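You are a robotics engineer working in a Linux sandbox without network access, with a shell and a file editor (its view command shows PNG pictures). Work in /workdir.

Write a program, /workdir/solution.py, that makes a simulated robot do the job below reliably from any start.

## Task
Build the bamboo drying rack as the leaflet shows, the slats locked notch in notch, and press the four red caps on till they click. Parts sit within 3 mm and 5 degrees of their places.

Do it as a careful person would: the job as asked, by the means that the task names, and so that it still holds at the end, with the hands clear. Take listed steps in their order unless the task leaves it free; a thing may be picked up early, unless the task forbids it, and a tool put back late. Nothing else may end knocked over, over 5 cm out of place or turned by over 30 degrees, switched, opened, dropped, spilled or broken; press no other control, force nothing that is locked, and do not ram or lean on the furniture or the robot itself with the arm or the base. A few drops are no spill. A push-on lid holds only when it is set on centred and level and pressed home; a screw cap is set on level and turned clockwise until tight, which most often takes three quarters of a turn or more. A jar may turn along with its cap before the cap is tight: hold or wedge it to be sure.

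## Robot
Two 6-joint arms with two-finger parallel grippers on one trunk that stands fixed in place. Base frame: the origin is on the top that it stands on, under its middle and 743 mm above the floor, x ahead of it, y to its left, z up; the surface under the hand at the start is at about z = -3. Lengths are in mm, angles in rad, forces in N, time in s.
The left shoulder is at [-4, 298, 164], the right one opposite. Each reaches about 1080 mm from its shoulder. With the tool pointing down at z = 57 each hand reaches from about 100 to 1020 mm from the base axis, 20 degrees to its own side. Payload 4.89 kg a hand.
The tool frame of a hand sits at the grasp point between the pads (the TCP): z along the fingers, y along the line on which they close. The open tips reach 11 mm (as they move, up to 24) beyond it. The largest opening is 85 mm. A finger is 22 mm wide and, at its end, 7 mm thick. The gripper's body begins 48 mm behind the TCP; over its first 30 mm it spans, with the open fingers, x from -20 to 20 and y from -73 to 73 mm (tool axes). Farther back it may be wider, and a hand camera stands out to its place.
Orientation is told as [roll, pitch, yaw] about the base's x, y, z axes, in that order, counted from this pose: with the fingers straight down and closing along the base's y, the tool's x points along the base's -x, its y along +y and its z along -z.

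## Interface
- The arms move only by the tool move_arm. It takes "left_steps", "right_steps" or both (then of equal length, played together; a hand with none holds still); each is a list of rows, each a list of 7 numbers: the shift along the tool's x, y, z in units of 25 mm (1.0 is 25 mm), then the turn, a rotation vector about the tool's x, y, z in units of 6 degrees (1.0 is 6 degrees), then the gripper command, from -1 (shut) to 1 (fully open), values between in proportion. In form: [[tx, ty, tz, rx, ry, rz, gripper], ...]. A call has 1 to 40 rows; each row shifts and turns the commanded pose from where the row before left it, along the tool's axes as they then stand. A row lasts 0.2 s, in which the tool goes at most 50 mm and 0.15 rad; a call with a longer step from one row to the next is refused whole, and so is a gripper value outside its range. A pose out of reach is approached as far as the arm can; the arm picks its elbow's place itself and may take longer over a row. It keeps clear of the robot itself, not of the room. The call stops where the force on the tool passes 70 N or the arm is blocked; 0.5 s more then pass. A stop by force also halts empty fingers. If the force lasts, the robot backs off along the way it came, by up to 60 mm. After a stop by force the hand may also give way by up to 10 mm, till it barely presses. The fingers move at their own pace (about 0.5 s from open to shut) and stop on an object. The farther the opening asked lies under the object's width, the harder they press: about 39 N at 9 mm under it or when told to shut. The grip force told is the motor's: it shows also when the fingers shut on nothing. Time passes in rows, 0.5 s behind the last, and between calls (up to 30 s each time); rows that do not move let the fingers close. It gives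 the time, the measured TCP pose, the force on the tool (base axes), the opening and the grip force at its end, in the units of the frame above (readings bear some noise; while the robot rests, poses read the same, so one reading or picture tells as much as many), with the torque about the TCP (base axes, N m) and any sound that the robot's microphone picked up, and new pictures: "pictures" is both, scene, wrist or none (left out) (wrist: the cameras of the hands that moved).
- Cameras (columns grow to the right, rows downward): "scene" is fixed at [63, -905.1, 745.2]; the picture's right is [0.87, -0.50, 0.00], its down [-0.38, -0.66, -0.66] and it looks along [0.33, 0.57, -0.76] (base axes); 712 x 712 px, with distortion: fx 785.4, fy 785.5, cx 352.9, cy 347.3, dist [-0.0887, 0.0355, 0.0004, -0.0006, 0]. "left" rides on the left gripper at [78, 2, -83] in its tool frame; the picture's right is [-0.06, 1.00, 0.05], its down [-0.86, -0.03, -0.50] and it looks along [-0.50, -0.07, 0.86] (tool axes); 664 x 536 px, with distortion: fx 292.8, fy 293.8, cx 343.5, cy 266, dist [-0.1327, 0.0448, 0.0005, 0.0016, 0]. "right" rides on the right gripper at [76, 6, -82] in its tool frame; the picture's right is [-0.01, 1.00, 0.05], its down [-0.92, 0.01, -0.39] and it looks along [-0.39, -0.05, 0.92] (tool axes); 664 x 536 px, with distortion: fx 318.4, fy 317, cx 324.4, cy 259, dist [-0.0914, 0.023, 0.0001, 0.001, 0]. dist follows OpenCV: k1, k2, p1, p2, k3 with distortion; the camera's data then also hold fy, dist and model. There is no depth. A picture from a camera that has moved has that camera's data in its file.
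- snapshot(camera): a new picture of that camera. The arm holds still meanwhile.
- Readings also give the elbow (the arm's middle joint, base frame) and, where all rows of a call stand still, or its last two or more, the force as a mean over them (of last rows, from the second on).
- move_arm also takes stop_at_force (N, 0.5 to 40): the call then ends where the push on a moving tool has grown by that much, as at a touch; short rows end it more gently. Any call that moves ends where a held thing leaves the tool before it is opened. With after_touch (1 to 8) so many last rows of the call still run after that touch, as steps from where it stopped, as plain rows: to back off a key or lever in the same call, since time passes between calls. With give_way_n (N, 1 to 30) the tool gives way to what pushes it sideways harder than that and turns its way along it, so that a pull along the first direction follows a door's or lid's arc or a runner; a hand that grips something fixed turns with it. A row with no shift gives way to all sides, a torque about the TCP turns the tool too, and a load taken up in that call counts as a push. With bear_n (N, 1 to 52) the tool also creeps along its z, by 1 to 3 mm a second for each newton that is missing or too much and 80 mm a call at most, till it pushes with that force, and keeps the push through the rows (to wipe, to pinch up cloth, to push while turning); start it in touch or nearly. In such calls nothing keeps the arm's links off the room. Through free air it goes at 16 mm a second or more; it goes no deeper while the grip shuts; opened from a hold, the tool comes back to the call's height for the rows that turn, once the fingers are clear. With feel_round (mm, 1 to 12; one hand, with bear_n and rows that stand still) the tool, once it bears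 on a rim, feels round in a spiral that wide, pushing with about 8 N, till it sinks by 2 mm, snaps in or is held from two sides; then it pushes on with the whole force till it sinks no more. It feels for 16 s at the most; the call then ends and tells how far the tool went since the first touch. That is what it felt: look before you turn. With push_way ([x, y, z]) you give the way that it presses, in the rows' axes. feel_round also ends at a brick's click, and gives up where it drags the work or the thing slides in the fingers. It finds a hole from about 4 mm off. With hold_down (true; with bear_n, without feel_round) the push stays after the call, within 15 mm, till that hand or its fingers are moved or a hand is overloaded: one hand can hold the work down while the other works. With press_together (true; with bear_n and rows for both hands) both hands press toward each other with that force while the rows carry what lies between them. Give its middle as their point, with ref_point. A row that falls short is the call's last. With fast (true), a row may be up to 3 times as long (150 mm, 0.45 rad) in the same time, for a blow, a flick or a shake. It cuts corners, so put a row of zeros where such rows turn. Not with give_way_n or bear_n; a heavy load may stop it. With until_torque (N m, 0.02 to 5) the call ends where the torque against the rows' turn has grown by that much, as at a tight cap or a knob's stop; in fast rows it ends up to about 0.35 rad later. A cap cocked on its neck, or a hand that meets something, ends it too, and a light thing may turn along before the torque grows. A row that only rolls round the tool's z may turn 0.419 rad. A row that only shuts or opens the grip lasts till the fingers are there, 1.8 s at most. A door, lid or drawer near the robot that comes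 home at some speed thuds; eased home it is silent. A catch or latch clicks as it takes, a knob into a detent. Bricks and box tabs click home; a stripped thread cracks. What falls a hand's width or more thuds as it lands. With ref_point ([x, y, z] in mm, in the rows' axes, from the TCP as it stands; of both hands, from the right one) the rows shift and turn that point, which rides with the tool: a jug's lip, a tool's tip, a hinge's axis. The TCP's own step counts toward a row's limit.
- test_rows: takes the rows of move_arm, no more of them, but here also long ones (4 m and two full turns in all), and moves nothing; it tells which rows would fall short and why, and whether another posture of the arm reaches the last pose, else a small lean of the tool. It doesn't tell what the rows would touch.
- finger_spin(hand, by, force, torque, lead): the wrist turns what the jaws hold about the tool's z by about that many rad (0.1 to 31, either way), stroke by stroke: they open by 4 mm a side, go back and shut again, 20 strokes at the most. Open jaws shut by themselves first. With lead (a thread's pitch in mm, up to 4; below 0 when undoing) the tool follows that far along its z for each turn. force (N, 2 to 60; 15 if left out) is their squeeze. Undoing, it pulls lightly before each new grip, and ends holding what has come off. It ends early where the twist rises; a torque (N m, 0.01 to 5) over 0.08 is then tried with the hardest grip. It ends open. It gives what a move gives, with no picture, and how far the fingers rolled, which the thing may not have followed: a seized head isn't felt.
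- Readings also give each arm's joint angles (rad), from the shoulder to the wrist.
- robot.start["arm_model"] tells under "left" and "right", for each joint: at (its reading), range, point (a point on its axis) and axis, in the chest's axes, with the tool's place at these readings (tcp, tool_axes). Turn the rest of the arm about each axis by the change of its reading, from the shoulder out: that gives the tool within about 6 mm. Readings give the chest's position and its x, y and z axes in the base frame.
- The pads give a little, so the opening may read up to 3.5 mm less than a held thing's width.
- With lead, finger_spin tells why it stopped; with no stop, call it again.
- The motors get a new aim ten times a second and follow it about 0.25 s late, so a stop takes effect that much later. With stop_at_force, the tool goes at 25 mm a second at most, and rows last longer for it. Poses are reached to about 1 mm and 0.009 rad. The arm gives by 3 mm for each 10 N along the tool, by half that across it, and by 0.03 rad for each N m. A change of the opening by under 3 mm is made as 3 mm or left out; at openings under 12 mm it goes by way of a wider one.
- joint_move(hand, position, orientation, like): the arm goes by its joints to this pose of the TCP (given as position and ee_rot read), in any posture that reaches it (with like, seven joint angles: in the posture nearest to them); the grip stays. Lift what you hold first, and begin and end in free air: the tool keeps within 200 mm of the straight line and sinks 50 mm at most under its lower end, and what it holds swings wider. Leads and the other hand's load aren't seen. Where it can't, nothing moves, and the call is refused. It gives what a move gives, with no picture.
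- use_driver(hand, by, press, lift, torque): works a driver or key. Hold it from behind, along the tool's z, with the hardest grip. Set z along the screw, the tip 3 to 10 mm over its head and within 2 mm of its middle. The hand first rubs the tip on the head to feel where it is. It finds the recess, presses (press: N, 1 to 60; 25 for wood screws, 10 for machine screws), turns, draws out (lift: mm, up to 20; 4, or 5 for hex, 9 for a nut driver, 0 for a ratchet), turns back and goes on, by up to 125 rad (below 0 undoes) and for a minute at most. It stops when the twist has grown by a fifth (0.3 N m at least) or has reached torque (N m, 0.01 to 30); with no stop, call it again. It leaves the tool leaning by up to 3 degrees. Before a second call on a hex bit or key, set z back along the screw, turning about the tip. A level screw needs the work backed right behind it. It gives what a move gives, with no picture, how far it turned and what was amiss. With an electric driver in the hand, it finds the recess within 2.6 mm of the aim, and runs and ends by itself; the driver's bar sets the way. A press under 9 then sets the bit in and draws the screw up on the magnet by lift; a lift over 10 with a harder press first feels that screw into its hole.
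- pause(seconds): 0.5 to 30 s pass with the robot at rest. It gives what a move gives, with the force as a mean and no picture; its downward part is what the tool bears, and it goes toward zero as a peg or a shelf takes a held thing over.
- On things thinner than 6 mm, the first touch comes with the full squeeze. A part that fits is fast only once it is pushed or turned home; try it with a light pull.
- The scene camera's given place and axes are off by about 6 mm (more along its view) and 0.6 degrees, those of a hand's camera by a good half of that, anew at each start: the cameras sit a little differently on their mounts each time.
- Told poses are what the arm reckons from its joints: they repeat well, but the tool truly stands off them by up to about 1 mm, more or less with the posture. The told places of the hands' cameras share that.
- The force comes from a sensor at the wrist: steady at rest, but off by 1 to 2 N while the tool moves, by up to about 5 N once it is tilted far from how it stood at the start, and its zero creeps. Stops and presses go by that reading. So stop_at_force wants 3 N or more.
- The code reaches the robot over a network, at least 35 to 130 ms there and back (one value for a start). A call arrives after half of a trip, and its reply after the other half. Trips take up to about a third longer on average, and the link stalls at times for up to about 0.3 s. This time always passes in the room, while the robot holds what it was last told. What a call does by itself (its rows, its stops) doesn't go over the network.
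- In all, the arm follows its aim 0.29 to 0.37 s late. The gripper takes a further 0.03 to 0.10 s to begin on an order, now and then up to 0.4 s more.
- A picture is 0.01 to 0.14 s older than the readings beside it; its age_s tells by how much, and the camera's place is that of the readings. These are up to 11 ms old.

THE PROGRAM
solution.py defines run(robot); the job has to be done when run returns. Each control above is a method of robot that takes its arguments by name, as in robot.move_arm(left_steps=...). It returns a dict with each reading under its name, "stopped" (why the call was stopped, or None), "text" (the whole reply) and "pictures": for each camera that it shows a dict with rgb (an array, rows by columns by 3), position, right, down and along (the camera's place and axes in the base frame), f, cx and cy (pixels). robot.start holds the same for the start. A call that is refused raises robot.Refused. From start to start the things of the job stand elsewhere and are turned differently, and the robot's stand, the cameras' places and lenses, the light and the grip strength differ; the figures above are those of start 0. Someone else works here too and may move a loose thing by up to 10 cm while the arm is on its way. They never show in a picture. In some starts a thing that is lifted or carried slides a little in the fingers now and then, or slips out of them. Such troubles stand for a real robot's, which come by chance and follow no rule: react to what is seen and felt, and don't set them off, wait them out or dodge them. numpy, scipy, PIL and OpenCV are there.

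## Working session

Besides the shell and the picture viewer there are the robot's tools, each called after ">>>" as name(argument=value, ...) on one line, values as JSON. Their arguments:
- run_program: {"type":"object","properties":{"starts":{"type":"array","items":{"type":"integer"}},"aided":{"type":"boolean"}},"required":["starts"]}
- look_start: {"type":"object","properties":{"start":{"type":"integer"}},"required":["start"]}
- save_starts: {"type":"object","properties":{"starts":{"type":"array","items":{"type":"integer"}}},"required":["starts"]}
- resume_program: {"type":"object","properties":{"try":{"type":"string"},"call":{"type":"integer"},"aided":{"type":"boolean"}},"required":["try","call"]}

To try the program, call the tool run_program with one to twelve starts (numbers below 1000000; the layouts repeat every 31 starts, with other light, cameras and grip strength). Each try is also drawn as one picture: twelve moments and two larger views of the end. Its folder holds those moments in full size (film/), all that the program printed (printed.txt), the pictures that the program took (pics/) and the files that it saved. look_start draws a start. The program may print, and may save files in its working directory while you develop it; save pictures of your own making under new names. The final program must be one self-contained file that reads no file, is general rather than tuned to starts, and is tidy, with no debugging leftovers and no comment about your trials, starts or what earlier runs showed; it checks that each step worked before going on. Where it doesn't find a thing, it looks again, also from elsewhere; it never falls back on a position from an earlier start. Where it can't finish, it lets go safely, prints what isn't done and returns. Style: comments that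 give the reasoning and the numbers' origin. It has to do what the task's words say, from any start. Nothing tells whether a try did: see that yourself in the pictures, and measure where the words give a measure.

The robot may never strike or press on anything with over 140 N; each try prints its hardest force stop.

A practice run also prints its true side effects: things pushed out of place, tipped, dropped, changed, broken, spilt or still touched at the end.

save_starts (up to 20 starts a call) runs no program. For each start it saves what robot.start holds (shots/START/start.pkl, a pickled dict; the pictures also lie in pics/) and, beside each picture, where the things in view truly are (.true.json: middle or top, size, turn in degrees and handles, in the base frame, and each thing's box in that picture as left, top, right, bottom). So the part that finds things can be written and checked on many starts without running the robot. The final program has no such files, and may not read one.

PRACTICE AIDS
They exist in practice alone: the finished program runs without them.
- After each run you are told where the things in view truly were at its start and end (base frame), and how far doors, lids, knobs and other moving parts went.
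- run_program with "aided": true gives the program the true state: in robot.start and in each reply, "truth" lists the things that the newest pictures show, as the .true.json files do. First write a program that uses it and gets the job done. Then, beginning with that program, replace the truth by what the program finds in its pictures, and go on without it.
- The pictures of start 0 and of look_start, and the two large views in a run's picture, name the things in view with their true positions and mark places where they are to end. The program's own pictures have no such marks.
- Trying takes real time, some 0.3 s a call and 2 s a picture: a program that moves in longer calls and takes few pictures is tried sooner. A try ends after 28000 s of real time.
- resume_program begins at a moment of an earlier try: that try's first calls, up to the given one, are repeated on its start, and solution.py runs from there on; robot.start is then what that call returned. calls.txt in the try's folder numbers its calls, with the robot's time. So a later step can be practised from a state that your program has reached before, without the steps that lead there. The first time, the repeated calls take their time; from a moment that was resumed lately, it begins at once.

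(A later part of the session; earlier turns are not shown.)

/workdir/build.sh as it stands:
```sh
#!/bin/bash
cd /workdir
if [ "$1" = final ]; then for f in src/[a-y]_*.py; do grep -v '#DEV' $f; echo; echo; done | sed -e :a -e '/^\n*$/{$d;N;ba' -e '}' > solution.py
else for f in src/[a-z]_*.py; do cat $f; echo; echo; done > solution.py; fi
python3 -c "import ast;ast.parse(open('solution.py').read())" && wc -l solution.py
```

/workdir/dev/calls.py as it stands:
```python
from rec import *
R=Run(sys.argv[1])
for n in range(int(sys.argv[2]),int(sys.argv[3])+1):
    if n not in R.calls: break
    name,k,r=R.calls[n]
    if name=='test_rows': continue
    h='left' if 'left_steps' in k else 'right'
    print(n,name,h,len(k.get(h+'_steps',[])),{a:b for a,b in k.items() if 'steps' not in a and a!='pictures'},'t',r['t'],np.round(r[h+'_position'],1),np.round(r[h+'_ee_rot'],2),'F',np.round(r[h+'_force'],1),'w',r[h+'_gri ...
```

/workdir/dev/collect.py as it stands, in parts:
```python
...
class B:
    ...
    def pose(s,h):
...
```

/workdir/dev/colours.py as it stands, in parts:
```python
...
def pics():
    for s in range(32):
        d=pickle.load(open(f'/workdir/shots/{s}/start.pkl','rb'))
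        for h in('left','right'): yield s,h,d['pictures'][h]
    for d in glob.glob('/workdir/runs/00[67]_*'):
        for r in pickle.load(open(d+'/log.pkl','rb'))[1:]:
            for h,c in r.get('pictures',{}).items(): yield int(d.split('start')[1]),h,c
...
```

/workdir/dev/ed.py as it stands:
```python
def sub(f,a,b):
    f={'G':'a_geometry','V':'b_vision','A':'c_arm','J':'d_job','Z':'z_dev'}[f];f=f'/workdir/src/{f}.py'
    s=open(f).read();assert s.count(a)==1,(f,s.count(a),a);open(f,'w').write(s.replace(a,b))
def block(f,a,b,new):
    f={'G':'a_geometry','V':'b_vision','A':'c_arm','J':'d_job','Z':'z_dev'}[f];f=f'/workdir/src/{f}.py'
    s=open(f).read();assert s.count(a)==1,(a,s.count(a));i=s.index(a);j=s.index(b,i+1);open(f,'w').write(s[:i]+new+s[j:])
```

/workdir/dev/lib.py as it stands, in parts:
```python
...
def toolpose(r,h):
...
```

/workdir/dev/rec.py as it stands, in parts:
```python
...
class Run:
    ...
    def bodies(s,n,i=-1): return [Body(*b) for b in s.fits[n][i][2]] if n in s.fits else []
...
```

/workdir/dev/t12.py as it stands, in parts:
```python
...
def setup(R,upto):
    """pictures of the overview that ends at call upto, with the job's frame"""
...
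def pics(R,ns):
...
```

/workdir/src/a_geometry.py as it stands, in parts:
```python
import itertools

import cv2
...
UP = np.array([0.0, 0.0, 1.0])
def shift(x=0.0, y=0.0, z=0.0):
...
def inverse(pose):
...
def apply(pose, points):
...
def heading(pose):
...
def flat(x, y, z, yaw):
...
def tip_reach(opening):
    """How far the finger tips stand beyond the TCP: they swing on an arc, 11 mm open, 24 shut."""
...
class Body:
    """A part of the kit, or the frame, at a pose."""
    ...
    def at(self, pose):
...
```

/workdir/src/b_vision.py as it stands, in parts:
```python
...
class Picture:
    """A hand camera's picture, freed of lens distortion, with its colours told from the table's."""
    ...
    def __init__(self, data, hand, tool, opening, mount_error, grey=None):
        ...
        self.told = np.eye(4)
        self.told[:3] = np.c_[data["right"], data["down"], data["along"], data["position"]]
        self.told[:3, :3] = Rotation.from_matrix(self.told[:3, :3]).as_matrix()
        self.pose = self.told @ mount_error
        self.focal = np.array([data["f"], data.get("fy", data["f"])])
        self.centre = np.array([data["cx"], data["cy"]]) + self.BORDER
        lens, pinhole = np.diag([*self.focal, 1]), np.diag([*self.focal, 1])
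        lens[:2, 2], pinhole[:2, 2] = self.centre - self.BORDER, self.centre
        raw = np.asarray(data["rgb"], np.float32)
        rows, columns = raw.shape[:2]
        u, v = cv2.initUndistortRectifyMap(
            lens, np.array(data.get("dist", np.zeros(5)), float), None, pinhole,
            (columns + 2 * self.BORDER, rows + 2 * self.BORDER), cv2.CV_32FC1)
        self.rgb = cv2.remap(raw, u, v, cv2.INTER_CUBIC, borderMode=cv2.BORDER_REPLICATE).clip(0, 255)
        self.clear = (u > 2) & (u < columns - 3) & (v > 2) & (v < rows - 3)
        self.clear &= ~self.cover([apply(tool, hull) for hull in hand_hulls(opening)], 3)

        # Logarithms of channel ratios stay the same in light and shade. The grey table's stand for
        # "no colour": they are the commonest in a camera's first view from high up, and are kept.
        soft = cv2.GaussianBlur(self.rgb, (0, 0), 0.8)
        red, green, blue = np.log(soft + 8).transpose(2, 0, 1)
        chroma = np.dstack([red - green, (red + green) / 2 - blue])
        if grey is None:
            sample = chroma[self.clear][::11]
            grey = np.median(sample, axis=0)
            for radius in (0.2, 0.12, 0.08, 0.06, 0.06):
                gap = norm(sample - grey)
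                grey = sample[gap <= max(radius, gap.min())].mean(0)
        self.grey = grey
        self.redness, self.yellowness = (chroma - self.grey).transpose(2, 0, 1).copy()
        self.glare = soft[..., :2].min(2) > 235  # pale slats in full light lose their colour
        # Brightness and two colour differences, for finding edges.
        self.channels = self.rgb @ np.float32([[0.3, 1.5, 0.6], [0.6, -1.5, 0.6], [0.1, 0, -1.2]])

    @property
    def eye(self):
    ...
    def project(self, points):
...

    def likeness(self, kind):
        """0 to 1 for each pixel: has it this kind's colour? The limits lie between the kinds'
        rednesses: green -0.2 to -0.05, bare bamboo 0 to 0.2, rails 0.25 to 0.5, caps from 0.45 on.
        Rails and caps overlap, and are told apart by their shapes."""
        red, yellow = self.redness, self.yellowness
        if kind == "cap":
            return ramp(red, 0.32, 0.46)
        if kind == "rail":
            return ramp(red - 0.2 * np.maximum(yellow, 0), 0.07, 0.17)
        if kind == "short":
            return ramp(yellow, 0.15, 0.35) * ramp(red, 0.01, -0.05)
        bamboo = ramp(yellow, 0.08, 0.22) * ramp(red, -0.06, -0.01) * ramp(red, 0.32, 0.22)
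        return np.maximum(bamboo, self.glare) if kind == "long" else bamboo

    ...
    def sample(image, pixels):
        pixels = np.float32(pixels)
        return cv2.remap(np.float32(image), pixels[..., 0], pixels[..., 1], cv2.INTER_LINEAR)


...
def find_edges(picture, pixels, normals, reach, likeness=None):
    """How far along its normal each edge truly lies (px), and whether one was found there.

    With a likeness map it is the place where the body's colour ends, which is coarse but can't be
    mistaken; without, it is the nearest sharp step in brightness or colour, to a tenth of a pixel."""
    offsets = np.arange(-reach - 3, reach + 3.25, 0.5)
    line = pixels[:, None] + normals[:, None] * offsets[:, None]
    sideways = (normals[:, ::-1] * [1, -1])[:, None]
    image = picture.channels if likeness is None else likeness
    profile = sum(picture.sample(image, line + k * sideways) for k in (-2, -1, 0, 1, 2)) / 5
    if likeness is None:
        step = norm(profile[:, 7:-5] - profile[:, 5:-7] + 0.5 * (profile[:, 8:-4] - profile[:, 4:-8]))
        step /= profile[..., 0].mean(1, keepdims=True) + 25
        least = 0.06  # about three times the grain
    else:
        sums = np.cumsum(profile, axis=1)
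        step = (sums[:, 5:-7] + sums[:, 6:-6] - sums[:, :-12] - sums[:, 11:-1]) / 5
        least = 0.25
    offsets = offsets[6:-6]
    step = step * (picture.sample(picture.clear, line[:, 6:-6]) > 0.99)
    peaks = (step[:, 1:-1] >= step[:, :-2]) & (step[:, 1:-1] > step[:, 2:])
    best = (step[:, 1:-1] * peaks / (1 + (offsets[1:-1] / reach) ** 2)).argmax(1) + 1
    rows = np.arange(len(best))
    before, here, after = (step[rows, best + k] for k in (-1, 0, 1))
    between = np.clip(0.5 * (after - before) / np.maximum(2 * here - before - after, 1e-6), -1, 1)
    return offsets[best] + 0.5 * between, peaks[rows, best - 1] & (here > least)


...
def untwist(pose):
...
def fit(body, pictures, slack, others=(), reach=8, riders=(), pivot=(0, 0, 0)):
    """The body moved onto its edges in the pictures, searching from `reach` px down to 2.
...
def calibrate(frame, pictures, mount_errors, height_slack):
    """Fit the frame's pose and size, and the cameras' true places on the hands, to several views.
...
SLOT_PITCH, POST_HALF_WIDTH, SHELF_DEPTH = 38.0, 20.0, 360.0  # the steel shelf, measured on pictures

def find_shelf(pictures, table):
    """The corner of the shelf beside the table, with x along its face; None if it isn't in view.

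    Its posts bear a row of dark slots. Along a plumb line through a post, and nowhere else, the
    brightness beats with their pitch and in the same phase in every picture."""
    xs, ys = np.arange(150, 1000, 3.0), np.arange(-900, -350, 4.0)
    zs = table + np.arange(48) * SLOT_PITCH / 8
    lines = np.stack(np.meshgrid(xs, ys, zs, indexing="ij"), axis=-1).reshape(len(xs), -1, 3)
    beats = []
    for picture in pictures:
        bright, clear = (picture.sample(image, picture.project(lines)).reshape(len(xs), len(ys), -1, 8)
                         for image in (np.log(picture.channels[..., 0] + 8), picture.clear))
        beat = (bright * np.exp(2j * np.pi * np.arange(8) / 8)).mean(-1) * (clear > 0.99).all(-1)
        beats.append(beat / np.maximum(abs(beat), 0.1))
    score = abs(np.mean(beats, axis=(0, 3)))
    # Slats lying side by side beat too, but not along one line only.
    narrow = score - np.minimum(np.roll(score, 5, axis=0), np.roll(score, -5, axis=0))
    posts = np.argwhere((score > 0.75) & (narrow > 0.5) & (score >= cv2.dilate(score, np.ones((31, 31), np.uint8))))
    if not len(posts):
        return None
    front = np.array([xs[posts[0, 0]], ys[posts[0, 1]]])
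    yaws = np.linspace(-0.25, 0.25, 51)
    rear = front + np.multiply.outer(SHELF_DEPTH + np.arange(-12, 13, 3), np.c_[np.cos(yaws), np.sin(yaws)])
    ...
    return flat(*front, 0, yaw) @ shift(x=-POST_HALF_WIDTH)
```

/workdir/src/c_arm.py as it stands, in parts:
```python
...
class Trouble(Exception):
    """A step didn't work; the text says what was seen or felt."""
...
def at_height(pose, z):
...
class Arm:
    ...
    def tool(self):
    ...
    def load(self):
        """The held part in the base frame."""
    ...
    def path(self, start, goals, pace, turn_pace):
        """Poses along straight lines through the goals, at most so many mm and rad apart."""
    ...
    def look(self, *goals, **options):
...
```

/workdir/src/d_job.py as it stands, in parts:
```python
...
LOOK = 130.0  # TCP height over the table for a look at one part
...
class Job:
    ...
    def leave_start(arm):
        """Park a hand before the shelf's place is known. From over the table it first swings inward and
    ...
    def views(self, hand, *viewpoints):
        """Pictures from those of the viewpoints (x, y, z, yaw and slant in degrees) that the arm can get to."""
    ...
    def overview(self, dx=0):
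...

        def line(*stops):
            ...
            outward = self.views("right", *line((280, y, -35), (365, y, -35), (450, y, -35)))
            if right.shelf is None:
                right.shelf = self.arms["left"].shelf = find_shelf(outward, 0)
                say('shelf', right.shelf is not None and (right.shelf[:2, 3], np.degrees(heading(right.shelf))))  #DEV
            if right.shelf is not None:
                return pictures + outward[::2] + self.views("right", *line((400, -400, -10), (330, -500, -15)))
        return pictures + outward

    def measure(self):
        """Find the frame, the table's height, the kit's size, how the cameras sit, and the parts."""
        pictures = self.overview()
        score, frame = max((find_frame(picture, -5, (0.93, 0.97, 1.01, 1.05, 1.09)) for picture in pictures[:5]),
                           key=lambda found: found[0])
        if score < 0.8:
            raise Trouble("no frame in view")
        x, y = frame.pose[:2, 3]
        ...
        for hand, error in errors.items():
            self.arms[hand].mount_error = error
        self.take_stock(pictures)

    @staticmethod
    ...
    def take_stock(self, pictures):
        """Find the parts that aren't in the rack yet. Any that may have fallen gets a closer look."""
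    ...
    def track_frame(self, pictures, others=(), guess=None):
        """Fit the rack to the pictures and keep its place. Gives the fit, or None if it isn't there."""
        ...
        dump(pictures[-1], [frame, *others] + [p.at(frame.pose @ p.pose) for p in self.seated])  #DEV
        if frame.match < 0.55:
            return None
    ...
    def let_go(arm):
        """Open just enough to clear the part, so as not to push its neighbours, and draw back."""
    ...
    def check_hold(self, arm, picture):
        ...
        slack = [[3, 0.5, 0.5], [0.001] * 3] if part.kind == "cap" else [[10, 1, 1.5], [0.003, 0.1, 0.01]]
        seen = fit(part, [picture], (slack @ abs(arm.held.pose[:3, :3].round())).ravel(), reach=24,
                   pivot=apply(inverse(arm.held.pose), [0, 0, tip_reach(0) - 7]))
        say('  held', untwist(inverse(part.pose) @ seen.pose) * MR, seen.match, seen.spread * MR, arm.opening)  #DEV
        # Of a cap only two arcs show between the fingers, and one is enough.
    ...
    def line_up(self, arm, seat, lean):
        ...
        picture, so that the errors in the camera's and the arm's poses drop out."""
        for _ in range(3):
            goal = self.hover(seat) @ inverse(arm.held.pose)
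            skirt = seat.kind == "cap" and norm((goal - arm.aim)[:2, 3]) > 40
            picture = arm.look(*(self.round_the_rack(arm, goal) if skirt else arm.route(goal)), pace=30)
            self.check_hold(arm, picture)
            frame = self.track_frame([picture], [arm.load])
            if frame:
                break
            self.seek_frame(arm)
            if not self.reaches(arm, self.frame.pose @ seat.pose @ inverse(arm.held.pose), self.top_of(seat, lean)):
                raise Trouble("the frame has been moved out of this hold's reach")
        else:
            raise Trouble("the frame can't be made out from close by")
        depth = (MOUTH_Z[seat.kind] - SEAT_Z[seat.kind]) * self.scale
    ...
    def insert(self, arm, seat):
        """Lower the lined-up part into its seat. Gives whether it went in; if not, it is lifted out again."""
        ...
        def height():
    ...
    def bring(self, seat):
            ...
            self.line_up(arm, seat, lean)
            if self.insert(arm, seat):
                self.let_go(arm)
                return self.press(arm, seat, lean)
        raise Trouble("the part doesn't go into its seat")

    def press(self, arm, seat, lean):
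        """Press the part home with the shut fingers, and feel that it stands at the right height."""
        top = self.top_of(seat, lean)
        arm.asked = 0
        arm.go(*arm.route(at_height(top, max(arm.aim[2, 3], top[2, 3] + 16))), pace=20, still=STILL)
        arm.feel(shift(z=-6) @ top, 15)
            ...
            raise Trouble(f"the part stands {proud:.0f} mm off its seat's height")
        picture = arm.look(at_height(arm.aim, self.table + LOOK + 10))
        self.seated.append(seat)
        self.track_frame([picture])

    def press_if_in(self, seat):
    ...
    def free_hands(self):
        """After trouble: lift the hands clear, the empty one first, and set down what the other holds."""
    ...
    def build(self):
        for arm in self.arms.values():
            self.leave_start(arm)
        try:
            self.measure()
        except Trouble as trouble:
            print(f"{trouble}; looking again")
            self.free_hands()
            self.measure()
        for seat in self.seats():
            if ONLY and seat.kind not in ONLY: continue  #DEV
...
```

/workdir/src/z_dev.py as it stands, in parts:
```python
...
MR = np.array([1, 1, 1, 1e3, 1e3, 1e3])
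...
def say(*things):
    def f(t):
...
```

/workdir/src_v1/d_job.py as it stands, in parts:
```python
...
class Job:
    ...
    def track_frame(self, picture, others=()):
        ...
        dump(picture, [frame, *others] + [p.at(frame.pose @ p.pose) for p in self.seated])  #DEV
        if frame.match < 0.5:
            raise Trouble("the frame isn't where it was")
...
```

View /workdir/v/m.png

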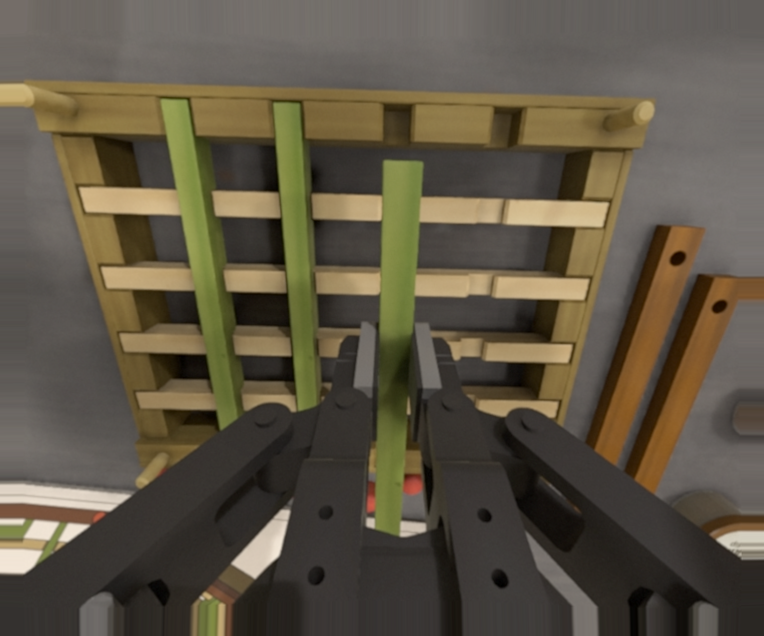

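```bash
cd /workdir/dev && python3 - <<'E'
from t12 import *
R=Run('020_start175');p=pics(R,[186])[0]
part=R.bodies(183)[0];T=toolpose(R.calls[185][2],'right');held=inverse(T)@part.pose
b=part.at(p.tool@held)
for r in (24,40):
  for dx in (0,-10,10):
    c=b.at(b.pose@shift(dx));s=fit(c,[p],[10,1,1.5,.003,.1,.01],reach=r,pivot=apply(inverse(held@shift(dx)),[0,0,17]));print(r,dx,untwist(inverse(b.pose)@s.pose)*MR,s.match,s.spread[0])
E
grep -h held ../runs/01[3-9]*/say.txt ../runs/02*/say.txt | awk '{x=substr($3,2)+0; if (x>2||x<-2||$7>30||$7<-30) print $1,$3,$4,$5,$7,$9}' | tr '\n' ';'
```

```text
24 0 [-0.4   0.45 -0.29 -0.14 12.09 -3.09] 1.0 0.14533743185369893
24 -10 [-10.13   0.51  -0.28  -0.02  11.2   -3.29] 0.6896551724137931 9.999999986005472
24 10 [ 9.93  0.46 -0.3  -0.02  6.43 -2.71] 0.6296296296296297 9.999999986265754
40 0 [-0.39  0.45 -0.27 -0.14 11.53 -3.09] 1.0 0.14534451344867821
40 -10 [-0.38  0.44 -0.17 -0.14 11.   -3.24] 1.0 0.1416484493523638
40 10 [ 9.93  0.46 -0.28 -0.02  5.74 -2.71] 0.6296296296296297 9.999999986267092
#104 [2.6 0.5 0.0 5.8 0.89;#145 [2.5 0.2 -0.0 -2.3 0.89;self.place(arm, seat)    ;#126 [2.2 -0.1 -0.0 4.8 0.88;self.place(arm, seat)    ;#35 [-4.9 0.1 0.1 7.5 0.96;self.place(arm, seat)    ;held self.pick(arm, part, hold)  ;#70 [-4.7 -0.1 0.2 10.7 0.94;self.place(arm, seat)    ;#136 [-2.2 0.5 -0.1 -0.2 1.00;self.place(arm, seat)    ;#105 265.70 ['stopped in 10 hand):;#105 the right arm stopped row;#127 315.20 ['stopped in 5 hand):;#127 the right arm stopped row;#159 396.10 ['stopped in 7 hand):;#159 the right arm stopped row;if and arm.opening >  ;AttributeError: object has no 'held' ;#48 [-0.5 -0.0 -0.8 32.3 0.93;#139 [-0.5 0.5 -0.6 31.4 0.92;#211 472.30 ['stopped in 13 hand):;#359 785.80 ['stopped in 5 hand):;#359 the right arm stopped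 row;#162 435.20 ['stopped in 7 hand):;#384 955.30 ['stopped in 9 hand):;#473 1173.30 ['stopped in 6 hand):;if and not self.other(arm).held float(self.robot.pause(seconds=0.5)[f"{arm.hand}_gripper_width"]) 5:;if and not self.other(arm).held float(self.robot.pause(seconds=0.5)[f"{arm.hand}_gripper_width"]) 5:;#125 [-0.7 0.2 -0.1 31.1 0.90;#282 [-0.2 0.5 -0.2 35.2 0.88;if and not self.other(arm).held float(self.robot.pause(seconds=0.5)[f"{arm.hand}_gripper_width"]) 5:;if and not self.other(arm).held float(self.robot.pause(seconds=0.5)[f"{arm.hand}_gripper_width"]) 5:;#167 431.30 ['stopped in 5 hand):;if and not self.other(arm).held float(self.robot.pause(seconds=0.5)[f"{arm.hand}_gripper_width"]) 5:;if and not self.other(arm).held float(self.robot.pause(seconds=0.5)[f"{arm.hand}_gripper_width"]) 5:;#172 406.60 ['stopped in 4 hand):;#391 [-0.4 0.4 -1.5 32.1 0.89;#102 262.30 ['stopped in 5 hand):;#285 696.80 ['stopped in 5 hand):;#248 [-0.4 0.3 -1.9 35.9 0.89;#186 [-2.1 0.4 -0.1 7.1 0.83;#75 196.10 ['stopped in 5 hand):;#331 759.60 ['stopped in 19 hand):;#394 [0.0 -0.2 -2.7 43.5 0.92;
```

```bash
cd /workdir/dev && python3 - <<'E'
from ed import *
block('J','        seen = fit(part, [picture], (slack @ abs(arm.held',"        say('  held'",'''        slack = (slack @ abs(arm.held.pose[:3, :3].round())).ravel()
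        pads = apply(inverse(arm.held.pose), [0, 0, tip_reach(0) - 7])
        seen = max((fit(part, [picture], slack, reach=reach, pivot=pads) for reach in (4, 16, 40)),
                   key=lambda fitted: fitted.match - (fitted.spread[0] > 1.5))
''')
sub('J','if frame.match < 0.55:','if frame.match < 0.5:')
sub('J','''        picture = arm.look(at_height(arm.aim, self.table + LOOK + 10))
        self.seated.append(seat)
        self.track_frame([picture])
''','''        picture = arm.look(at_height(arm.aim, self.table + LOOK + 10))
        self.seated.append(seat)
        return self.track_frame([picture])
''')
sub('J','''and feel that it stands at the right height."""''','''and feel that it stands at the right height.
        Gives the rack as it is seen afterwards; None if it is no longer there."""''')
block('J','''            if self.insert(arm, seat):
''','    def press(','''            if self.insert(arm, seat):
                break
        else:
            raise Trouble("the part doesn't go into its seat")
        self.let_go(arm)
        if not self.press(arm, seat, lean):
            self.seated.pop()
            raise Trouble("the frame has moved while the part was put in")

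''')
E
cd .. && ./build.sh
```

```text
1722 solution.py
```

>>> run_program(starts=[197,198,200,202,204,205,207,209,210,211,213,215], aided=true)

```text
start 197: the simulator could not run this start; take another

start 198: the simulator could not run this start; take another

start 200: the program ran to its end; ended at 12 s after 5 calls; force stops 0; side effects: none; picture: runs/021_start200/film.png
truly, at the start (base frame, mm): rack frame middle [276.0, -103.0, 23.0], turned -90.0 degrees; long slat middle [293.0, -521.0, 3.0], turned -172.0 degrees; short slat middle [244.0, -400.0, 3.0], turned -167.0 degrees; long slat middle [305.0, -348.0, 3.0], turned -1.0 degrees; short slat middle [305.0, -288.0, 3.0], turned 178.0 degrees; long slat middle [346.0, -473.0, 3.0], turned -177.0 degrees; short slat middle [359.0, -560.0, 3.0], turned 0.0 degrees; long slat middle [400.0, -417.0, 3.0], turned 9.0 degrees; short slat middle [326.0, -627.0, 3.0], turned -3.0 degrees; top rail middle [239.0, 115.0, 1.0], turned 0.0 degrees; top rail middle [309.0, 71.0, 1.0], turned -1.0 degrees; peg cap middle [278.0, 150.0, 3.0], turned -78.0 degrees; peg cap middle [422.0, -106.0, 3.0], turned 6.0 degrees; peg cap middle [422.0, -188.0, 3.0], turned 11.0 degrees; peg cap middle [423.0, -228.0, 3.0], turned -141.0 degrees; green food colour bottle middle [427.0, -973.0, 402.0], turned -70.0 degrees
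truly, at the end (base frame, mm): rack frame middle [276.0, -103.0, 23.0], turned -90.0 degrees; long slat middle [293.0, -521.0, 3.0], turned -172.0 degrees; short slat middle [244.0, -400.0, 3.0], turned -167.0 degrees; long slat middle [305.0, -348.0, 3.0], turned -1.0 degrees; short slat middle [305.0, -288.0, 3.0], turned 178.0 degrees; long slat middle [346.0, -473.0, 3.0], turned -177.0 degrees; short slat middle [359.0, -560.0, 3.0], turned 0.0 degrees; long slat middle [400.0, -417.0, 3.0], turned 9.0 degrees; short slat middle [326.0, -627.0, 3.0], turned -3.0 degrees; top rail middle [239.0, 115.0, 1.0], turned 0.0 degrees; top rail middle [309.0, 71.0, 1.0], turned -1.0 degrees; peg cap middle [278.0, 150.0, 3.0], turned -78.0 degrees; peg cap middle [422.0, -106.0, 3.0], turned 6.0 degrees; peg cap middle [422.0, -188.0, 3.0], turned 11.0 degrees; peg cap middle [423.0, -228.0, 3.0], turned -141.0 degrees
Stopped: the right arm fell short
Not done. Still to fit: 4 x long slat, 4 x short slat, 2 x rail, 4 x cap

start 202: the simulator could not run this start; take another

start 204: the simulator could not run this start; take another

start 205: the simulator could not run this start; take another

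start 207: the simulator could not run this start; take another

start 209: the simulator could not run this start; take another

start 210: the simulator could not run this start; take another

start 211: the simulator could not run this start; take another

start 213: the simulator could not run this start; take another

start 215: the simulator could not run this start; take another
```

```bash
cd /workdir; df -h /workdir /tmp | cat; du -sh runs; ls runs/021_* | head -30; cd dev; python3 calls.py 021_start200 1 5; python3 - <<'E'
from kin import *
R=Run('021_start200');st=R.calls[0][2]
print(st['right_position'],st['right_ee_rot'],st['right_joint angles'],st['left_position'])
for n in (1,2): print(R.calls[n][2]['right_joint angles'],[l for l in R.calls[n][2]['text'].split('\n') if not l.startswith(('t:','left_','right_','chest'))])
E
```

```text
Filesystem      Size  Used Avail Use% Mounted on
/dev/vda        252G  4.7G   77G   6% /
/dev/vda        252G  4.7G   77G   6% /
3.1G	runs
runs/021_start197:
pics
printed.txt
rec.pkl
solution.py

runs/021_start198:
pics
printed.txt
rec.pkl
solution.py

runs/021_start200:
calls.txt
film
film.png
pics
printed.txt
rec.pkl
say.txt
solution.py

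runs/021_start202:
pics
printed.txt
rec.pkl
solution.py

runs/021_start204:
pics
1 move_arm right 25 {} t 3.1 [ 170.3 -599.1  350.4] [-0.  0. -0.] F [-0.3 -0.3 -0.3] w 85.3 g 0.1  
2 move_arm right 8 {} t 4.0 [ 170.6 -598.5  351.4] [-0.  0. -0.] F [-0.3 -0.3 -0.3] w 85.3 g 0.0  
3 move_arm left 20 {} t 5.0 [383.  -65.  340.4] [ 0.  0. -0.] F [-0.1  0.   0.2] w 85.3 g 0.1  
4 move_arm left 12 {} t 8.1 [299.3 379.8 559.7] [-0. -0. -0.] F [ 0.5  0.5 -0.7] w 85.3 g 0.1  
5 move_arm right 16 {} t 12.0 [ 299.5 -379.3  559.2] [-0. -0. -0.] F [-0.2 -0.6 -0.3] w 85.3 g 0.0  
[207.3, -915.0, 331.0] [-0.002, 0.0, -0.002] [-1.543, 0.016, 0.0, 1.595, 1.613, 1.571, -1.541] [383.0, -65.0, 340.4]
[-1.709, -0.806, 0.0, 2.028, 1.223, 1.573, -1.707] ['right hand out of reach, approached as far as the arm can: row 11 (row 11: the arm would meet the other arm; short by 26.0 mm and 0.0 rad)', "right joints allow a turn about the tool's z of: [4.712, -1.222]"]
[-1.707, -0.806, 0.0, 2.025, 1.22, 1.571, -1.705] ['right hand out of reach, approached as far as the arm can: row 1 (row 1: the arm would meet the other arm; short by 40.0 mm and 0.0 rad)', "right joints allow a turn about the tool's z of: [4.712, -1.222]"]
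```

```bash
cd /workdir/dev; python3 - <<'E'
from rec import *
import os
for d in sorted(glob.glob('/workdir/runs/021_*')):
    try:
        R=Run(d);n=max(R.calls);T=[c[2]['t'] for c in R.calls.values() if 't' in c[2]]
        P=sorted(os.path.getmtime(f) for f in glob.glob(d+'/pics/*'))
        print(d[-8:],n,R.calls[n][0],T[-1],time.strftime('%H:%M',time.gmtime(P[0])),time.strftime('%H:%M',time.gmtime(P[-1])),repr(open(d+'/printed.txt').read()[-200:]))
    except Exception as e: print(d,repr(e))
import pickle
for s in range(31):
    st=pickle.load(open(f'/workdir/shots/{s}/start.pkl','rb'));print(s,*map(int,st['left_position'][:2]),'|',*map(int,st['right_position'][:2]),end=';  ')
E
```

```text
start197 40 move_arm 87.0 00:00 00:00 ''
start198 40 move_arm 89.1 00:00 00:00 ''
start200 5 move_arm 12.0 00:00 00:00 'Stopped: the right arm fell short\nNot done. Still to fit: 4 x long slat, 4 x short slat, 2 x rail, 4 x cap\n'
start202 40 move_arm 90.9 00:00 00:00 ''
start204 40 move_arm 92.1 00:00 00:00 ''
start205 40 move_arm 87.4 00:00 00:00 ''
start207 40 move_arm 90.4 00:00 00:00 ''
start209 40 move_arm 90.9 00:00 00:00 ''
start210 38 move_arm 89.7 00:00 00:00 ''
start211 40 move_arm 89.0 00:00 00:00 ''
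start213 40 move_arm 89.2 00:00 00:00 ''
start215 40 move_arm 88.5 00:00 00:00 ''
0 561 5 | 400 -393;  1 533 169 | 569 -365;  2 641 209 | 620 -397;  3 610 219 | 569 -342;  4 466 -90 | 453 -531;  5 554 88 | 417 -375;  6 559 39 | 388 -404;  7 386 -44 | 442 -479;  8 549 112 | 448 -337;  9 504 244 | 501 -252;  10 553 90 | 433 -355;  11 542 140 | 633 -439;  12 628 108 | 418 -374;  13 468 -77 | 210 -915;  14 470 -62 | 310 -466;  15 543 141 | 495 -261;  16 560 13 | 439 -349;  17 474 9 | 408 -384;  18 514 225 | 658 -308;  19 540 151 | 430 -360;  20 549 427 | 549 -114;  21 544 136 | 687 -320;  22 636 273 | 595 -294;  23 475 0 | 335 -741;  24 500 253 | 510 -234;  25 616 306 | 567 -262;  26 541 146 | 598 -333;  27 512 228 | 510 -233;  28 557 64 | 525 -465;  29 554 85 | 416 -375;  30 553 93 | 466 -311;  
```

```bash
cd /workdir/dev; python3 calls.py 021_start197 34 41 | cut -c1-170; python3 calls.py 021_start210 33 41 | cut -c1-170; ls -la ../runs/021_start197/ ; ls ../runs/021_start197/pics | tail -3; diff ../runs/020_start170/solution.py ../runs/021_start197/solution.py | grep '^>' | cut -c1-150 | head -40
```

```text
34 move_arm left 15 {} t 71.2 [291.6 -13.6 177.9] [0.   0.32 0.  ] F [-0.2 -0.5 -0.3] w 85.2 g 0.0  
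36 move_arm left 16 {} t 75.1 [270.6 -33.8 173.1] [ 0.    0.1  -1.57] F [0.4 0.1 0.6] w 85.2 g 0.0  
37 move_arm left 2 {} t 78.2 [246.8 -17.1 127.4] [ 0.    0.   -1.57] F [-0.1 -0.5  0. ] w 0.0 g 22.0  
38 move_arm left 19 {'stop_at_force': 6} t 82.7 [247.  -17.6  32.1] [ 0.    0.   -1.57] F [-1.  -0.4  0.5] w 0.0 g 21.7  
39 move_arm left 28 {'stop_at_force': 4} t 85.7 [246.8 -17.1  22.6] [ 0.    0.   -1.57] F [-0.4 -0.6  0.5] w 0.0 g 22.2  stopped in row 12 (left hand): the force on the t
40 move_arm left 3 {} t 87.0 [246.7 -16.8 128.8] [ 0.    0.   -1.57] F [ 0.6 -0.3  0.1] w 0.0 g 21.9  
34 move_arm left 16 {} t 77.1 [243.1  59.7 178.1] [ 0.    0.04 -1.57] F [ 0.4  0.2 -0.1] w 85.3 g 0.0  
35 move_arm left 2 {} t 80.7 [221.7  79.4 121.4] [-0.   -0.   -1.57] F [ 0.1 -0.1  0. ] w 0.0 g 16.3  
36 move_arm left 19 {'stop_at_force': 6} t 85.2 [221.7  78.8  26.1] [-0.   -0.   -1.57] F [0.  0.3 0.5] w 0.0 g 16.7  
37 move_arm left 28 {'stop_at_force': 4} t 88.4 [221.8  78.8  16.9] [-0.   -0.   -1.57] F [0.3 0.  0.9] w 0.0 g 16.3  stopped in row 12 (left hand): the force on the tool
38 move_arm left 3 {} t 89.7 [221.5  79.2 123.1] [ 0.   -0.   -1.57] F [ 0.2  0.4 -0.8] w 0.0 g 16.0  
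total 3848
drwxr-xr-x  4 agent agent    4096 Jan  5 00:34 .
drwxr-xr-x 91 agent agent    4096 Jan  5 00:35 ..
drwxr-xr-x  2 agent agent    4096 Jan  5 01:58 .link
drwxr-xr-x  2 agent agent    4096 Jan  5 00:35 pics
-rw-r--r--  1 agent agent       0 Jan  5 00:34 printed.txt
-rw-r--r--  1 agent agent 3826682 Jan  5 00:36 rec.pkl
-rw-r--r--  1 agent agent   91685 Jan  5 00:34 solution.py
043_left.png
046_left.json
046_left.png
>         if frame.match < 0.5:
>         arm.held, arm.clicked = held.at(shift(y=-held.middle[1]) @ held.pose), False
>         slack = (slack @ abs(arm.held.pose[:3, :3].round())).ravel()
>         pads = apply(inverse(arm.held.pose), [0, 0, tip_reach(0) - 7])
>         seen = max((fit(part, [picture], slack, reach=reach, pivot=pads) for reach in (4, 16, 40)),
>                    key=lambda fitted: fitted.match - (fitted.spread[0] > 1.5))
>             felt = arm.feel(shift(z=-height() - 5) @ arm.aim, 10)
>         # A cap that has clicked must never be lifted: the rack would come with it.
>         if arm.clicked or felt and height() < ENGAGED[kind] * self.scale:
>                 break
>         else:
>             raise Trouble("the part doesn't go into its seat")
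>         self.let_go(arm)
>         if not self.press(arm, seat, lean):
>             self.seated.pop()
>             raise Trouble("the frame has moved while the part was put in")
>         """Press the part home with the shut fingers, and feel that it stands at the right height.
>         Gives the rack as it is seen afterwards; None if it is no longer there."""
>             if -2.5 < proud < 8 and (proud > 2 or seat.kind == "cap" and not arm.clicked):
>         return self.track_frame([picture])
>             if arm.held and not arm.clicked and not self.other(arm).held:
```

```bash
cd /workdir/dev && python3 - <<'E'
from ed import *
sub('V','raw = np.asarray(data["rgb"], np.float32)','raw = np.ascontiguousarray(data["rgb"], np.uint8)')
sub('V','borderMode=cv2.BORDER_REPLICATE).clip(0, 255)','borderMode=cv2.BORDER_REPLICATE)')
sub('V','cv2.GaussianBlur(self.rgb, (0, 0), 0.8)','cv2.GaussianBlur(np.float32(self.rgb), (0, 0), 0.8)')
sub('V','self.redness, self.yellowness = (chroma - self.grey).transpose(2, 0, 1).copy()','self.chroma = np.float16(chroma - grey).transpose(2, 0, 1).copy()  # redness and yellowness')
sub('V','''        # Brightness and two colour differences, for finding edges.
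        self.channels = self.rgb @ np.float32([[0.3, 1.5, 0.6], [0.6, -1.5, 0.6], [0.1, 0, -1.2]])
''','')
sub('V','red, yellow = self.redness, self.yellowness','red, yellow = np.float32(self.chroma)')
sub('V','''        pixels = np.float32(pixels)
        return cv2.remap(np.float32(image), pixels[..., 0], pixels[..., 1], cv2.INTER_LINEAR)
''','''        image = np.float32(image) if image.dtype == bool else image
        return np.float32(cv2.remap(image, np.float32(pixels), None, cv2.INTER_LINEAR))
''')
sub('V','image = picture.channels if likeness is None else likeness','image = picture.rgb if likeness is None else likeness')
sub('V','''    if likeness is None:
        step =''','''    if likeness is None:
        profile = profile @ [[0.3, 1.5, 0.6], [0.6, -1.5, 0.6], [0.1, 0, -1.2]]  # brightness, two colour differences
        step =''')
block('V','    zs = table + np.arange(48)','    # Slats lying side','''    grid = np.stack(np.meshgrid(xs, ys, table, indexing="ij"), axis=-1)[:, :, 0]
    phases, total = np.arange(8) / 8, 0
    for picture, slot in itertools.product(pictures, range(6)):
        pixels = [picture.project(grid + (slot + phase) * SLOT_PITCH * UP) for phase in phases]
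        bright = np.dstack([np.log(picture.sample(picture.rgb, level) @ [0.3, 0.6, 0.1] + 8) for level in pixels])
        clear = np.all([picture.sample(picture.clear, level) > 0.99 for level in pixels], axis=0)
        beat = (bright * np.exp(2j * np.pi * phases)).mean(-1) * clear
        total += beat / np.maximum(abs(beat), 0.1)
    score = abs(total) / (6 * len(pictures)) if pictures else np.zeros(grid.shape[:2])
''')
sub('J','''        for arm in self.arms.values():
            self.leave_start(arm)
        try:
            self.measure()
        except Trouble as trouble:
            print(f"{trouble}; looking again")
            self.free_hands()
            self.measure()
''','''        for _ in range(3):
            try:
                self.free_hands()
                # The arm that reaches farther across goes first, out of the way of the other's elbow.
                for arm in sorted(self.arms.values(), key=lambda arm: arm.side * arm.aim[1, 3]):
                    self.leave_start(arm)
                self.measure()
                break
            except Trouble as trouble:
                print(f"survey: {trouble}")
        else:
            raise Trouble("the kit can't be made out")
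''')
E
cat > t19.py <<'E'
from t12 import *
import resource
mem=lambda:resource.getrusage(0).ru_maxrss//1024
for run in sys.argv[1:]:
    R=Run(run);N=[n for n in sorted(R.calls) if n>0 and R.calls[n][2].get('pictures')];m0=mem()
    f0=[Body(*v[-1][2][0]) for n,v in sorted(R.fits.items()) if v[-1][2][0][0]=='frame'][0];f0.pose=flat(*f0.pose[:3,3],heading(f0.pose))
    P=pics(R,N[:15]);t=time.time();s=find_shelf(P[5:8],0);print(s[:2,3],np.degrees(heading(s)),time.time()-t,[l for l in open(R.d+'/say.txt') if 'shelf' in l or 'calibrated' in l][::2])
    f,R.err=calibrate(f0,P,{h:R.err.get(h,np.eye(4)) for h in('left','right')},0.3)
    J=setup(R,0);J.frame=f;J.inspect=lambda part,ov:print('INSPECT',part.kind,part.stance,part.match)
    t=time.time();J.take_stock(P[:6]+P[7:10]);print(f.match,f.scale,len(J.loose),time.time()-t,m0,mem())
E
timeout 500 python3 t19.py 020_start170 018_start3
```

```text
[ 229.26 -548.81] -9.167324722093174 0.5023324489593506 ['#19 shelf ([232.3 -544.4] -10.31)\n', '#40 calibrated [273.1 19.4 -8.7] 0.89 0.99\n']
INSPECT short 2 0.7506297229219143
0.8932598346279128 0.9942337607226092 13 43.61634278297424 138 223
[ 307.  -539.6] -1.1459155902616458 0.5700416564941406 ['#19 shelf ([307.0 -547.8] -0.57)\n', '#40 calibrated [301.9 33.0 -0.6] 0.90 0.99\n']
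INSPECT short 2 0.8060428849902534
0.9091247210513266 0.9889234712812919 13 43.93056106567383 226 275
```

```bash
cd /workdir/dev && python3 - <<'E'
from ed import *
sub('G','import itertools\n','import functools\nimport itertools\n')
sub('V','    def likeness(self, kind):','    @functools.lru_cache(maxsize=12)\n    def likeness(self, kind):')
sub('V','''        image = np.float32(image) if image.dtype == bool else image
''','''        if image.dtype == bool:
            return Picture.sample(image * np.uint8(255), pixels) / 255
''')
block('J','''            if right.shelf is None:
''','''    def measure(''','''            if right.shelf is None:
                self.note_shelf(outward)
            if right.shelf is not None:
                return pictures + outward + self.views("right", *line((400, -400, -10), (330, -500, -15)))
        return pictures + outward

    def note_shelf(self, pictures):
        shelf = find_shelf([picture for picture in pictures if picture.pose[1, 2] < -0.45])  # those that look outward
        if shelf is not None:
            say('shelf', shelf[:2, 3], np.degrees(heading(shelf)))  #DEV
            for arm in self.arms.values():
                arm.shelf = shelf

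''')
sub('J','''            self.arms[hand].mount_error = error
''','''            self.arms[hand].mount_error = error
        self.note_shelf(pictures)
''')
sub('V','def find_shelf(pictures, table):','def find_shelf(pictures):')
sub('V','np.meshgrid(xs, ys, table, indexing','np.meshgrid(xs, ys, 0, indexing')
E
sed -i 's/find_shelf(P\[5:8\],0)/find_shelf([p for p in P[:10] if p.pose[1,2]<-.45]);print([p.pose[1,2].round(2) for p in P[:10]])/; s/P\[:6\]+P\[7:10\]/P[:10]/' t19.py; timeout 500 python3 -m cProfile -s tottime t19.py 020_start170 | sed 's/np.float64//g' | head -20 | cut -c1-160
```

```text
[(0.17), (0.17), (0.18), (0.18), (0.0), (-0.57), (-0.57), (-0.57), (-0.17), (-0.26)]
[ 229.26 -548.81] -9.167324722093174 0.37953686714172363 ['#19 shelf ([232.3 -544.4] -10.31)\n', '#40 calibrated [273.1 19.4 -8.7] 0.89 0.99\n']
0.8932598346279128 0.9942337607226092 14 39.77855443954468 140 255
         4338812 function calls (4310557 primitive calls) in 43.536 seconds

   Ordered by: internal time

   ncalls  tottime  percall  cumtime  percall filename:lineno(function)
   174793    5.864    0.000    5.864    0.000 {method 'reduce' of 'numpy.ufunc' objects}
    57639    5.632    0.000    5.655    0.000 b_vision.py:64(project)
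     3610    5.123    0.001    5.123    0.001 {warpPerspective}
    10830    4.667    0.000    4.667    0.000 {boxFilter}
     2920    4.556    0.002    4.556    0.002 {dilate}
    40216    2.145    0.000    2.145    0.000 {remap}
     3610    1.731    0.000    8.232    0.002 b_vision.py:316(surround_score)
52470/40197    1.476    0.000    3.504    0.000 b_vision.py:90(sample)
     3610    1.309    0.000    4.726    0.001 b_vision.py:282(band_mean)
    14692    0.807    0.000    5.773    0.000 a_geometry.py:195(hides)
     5277    0.730    0.000    2.865    0.001 b_vision.py:134(find_edges)
     5322    0.592    0.000    7.757    0.001 b_vision.py:99(outline)
```

```bash
cd /workdir && rm -rf runs/021_start{197,198,202,204,205,207,209,210,211,213,215} && ./build.sh && (nohup sh -c 'for i in $(seq 1 60); do free -m | grep Mem; sleep 15; done' > /tmp/mem.txt 2>&1 &)
```

```text
1735 solution.py
```

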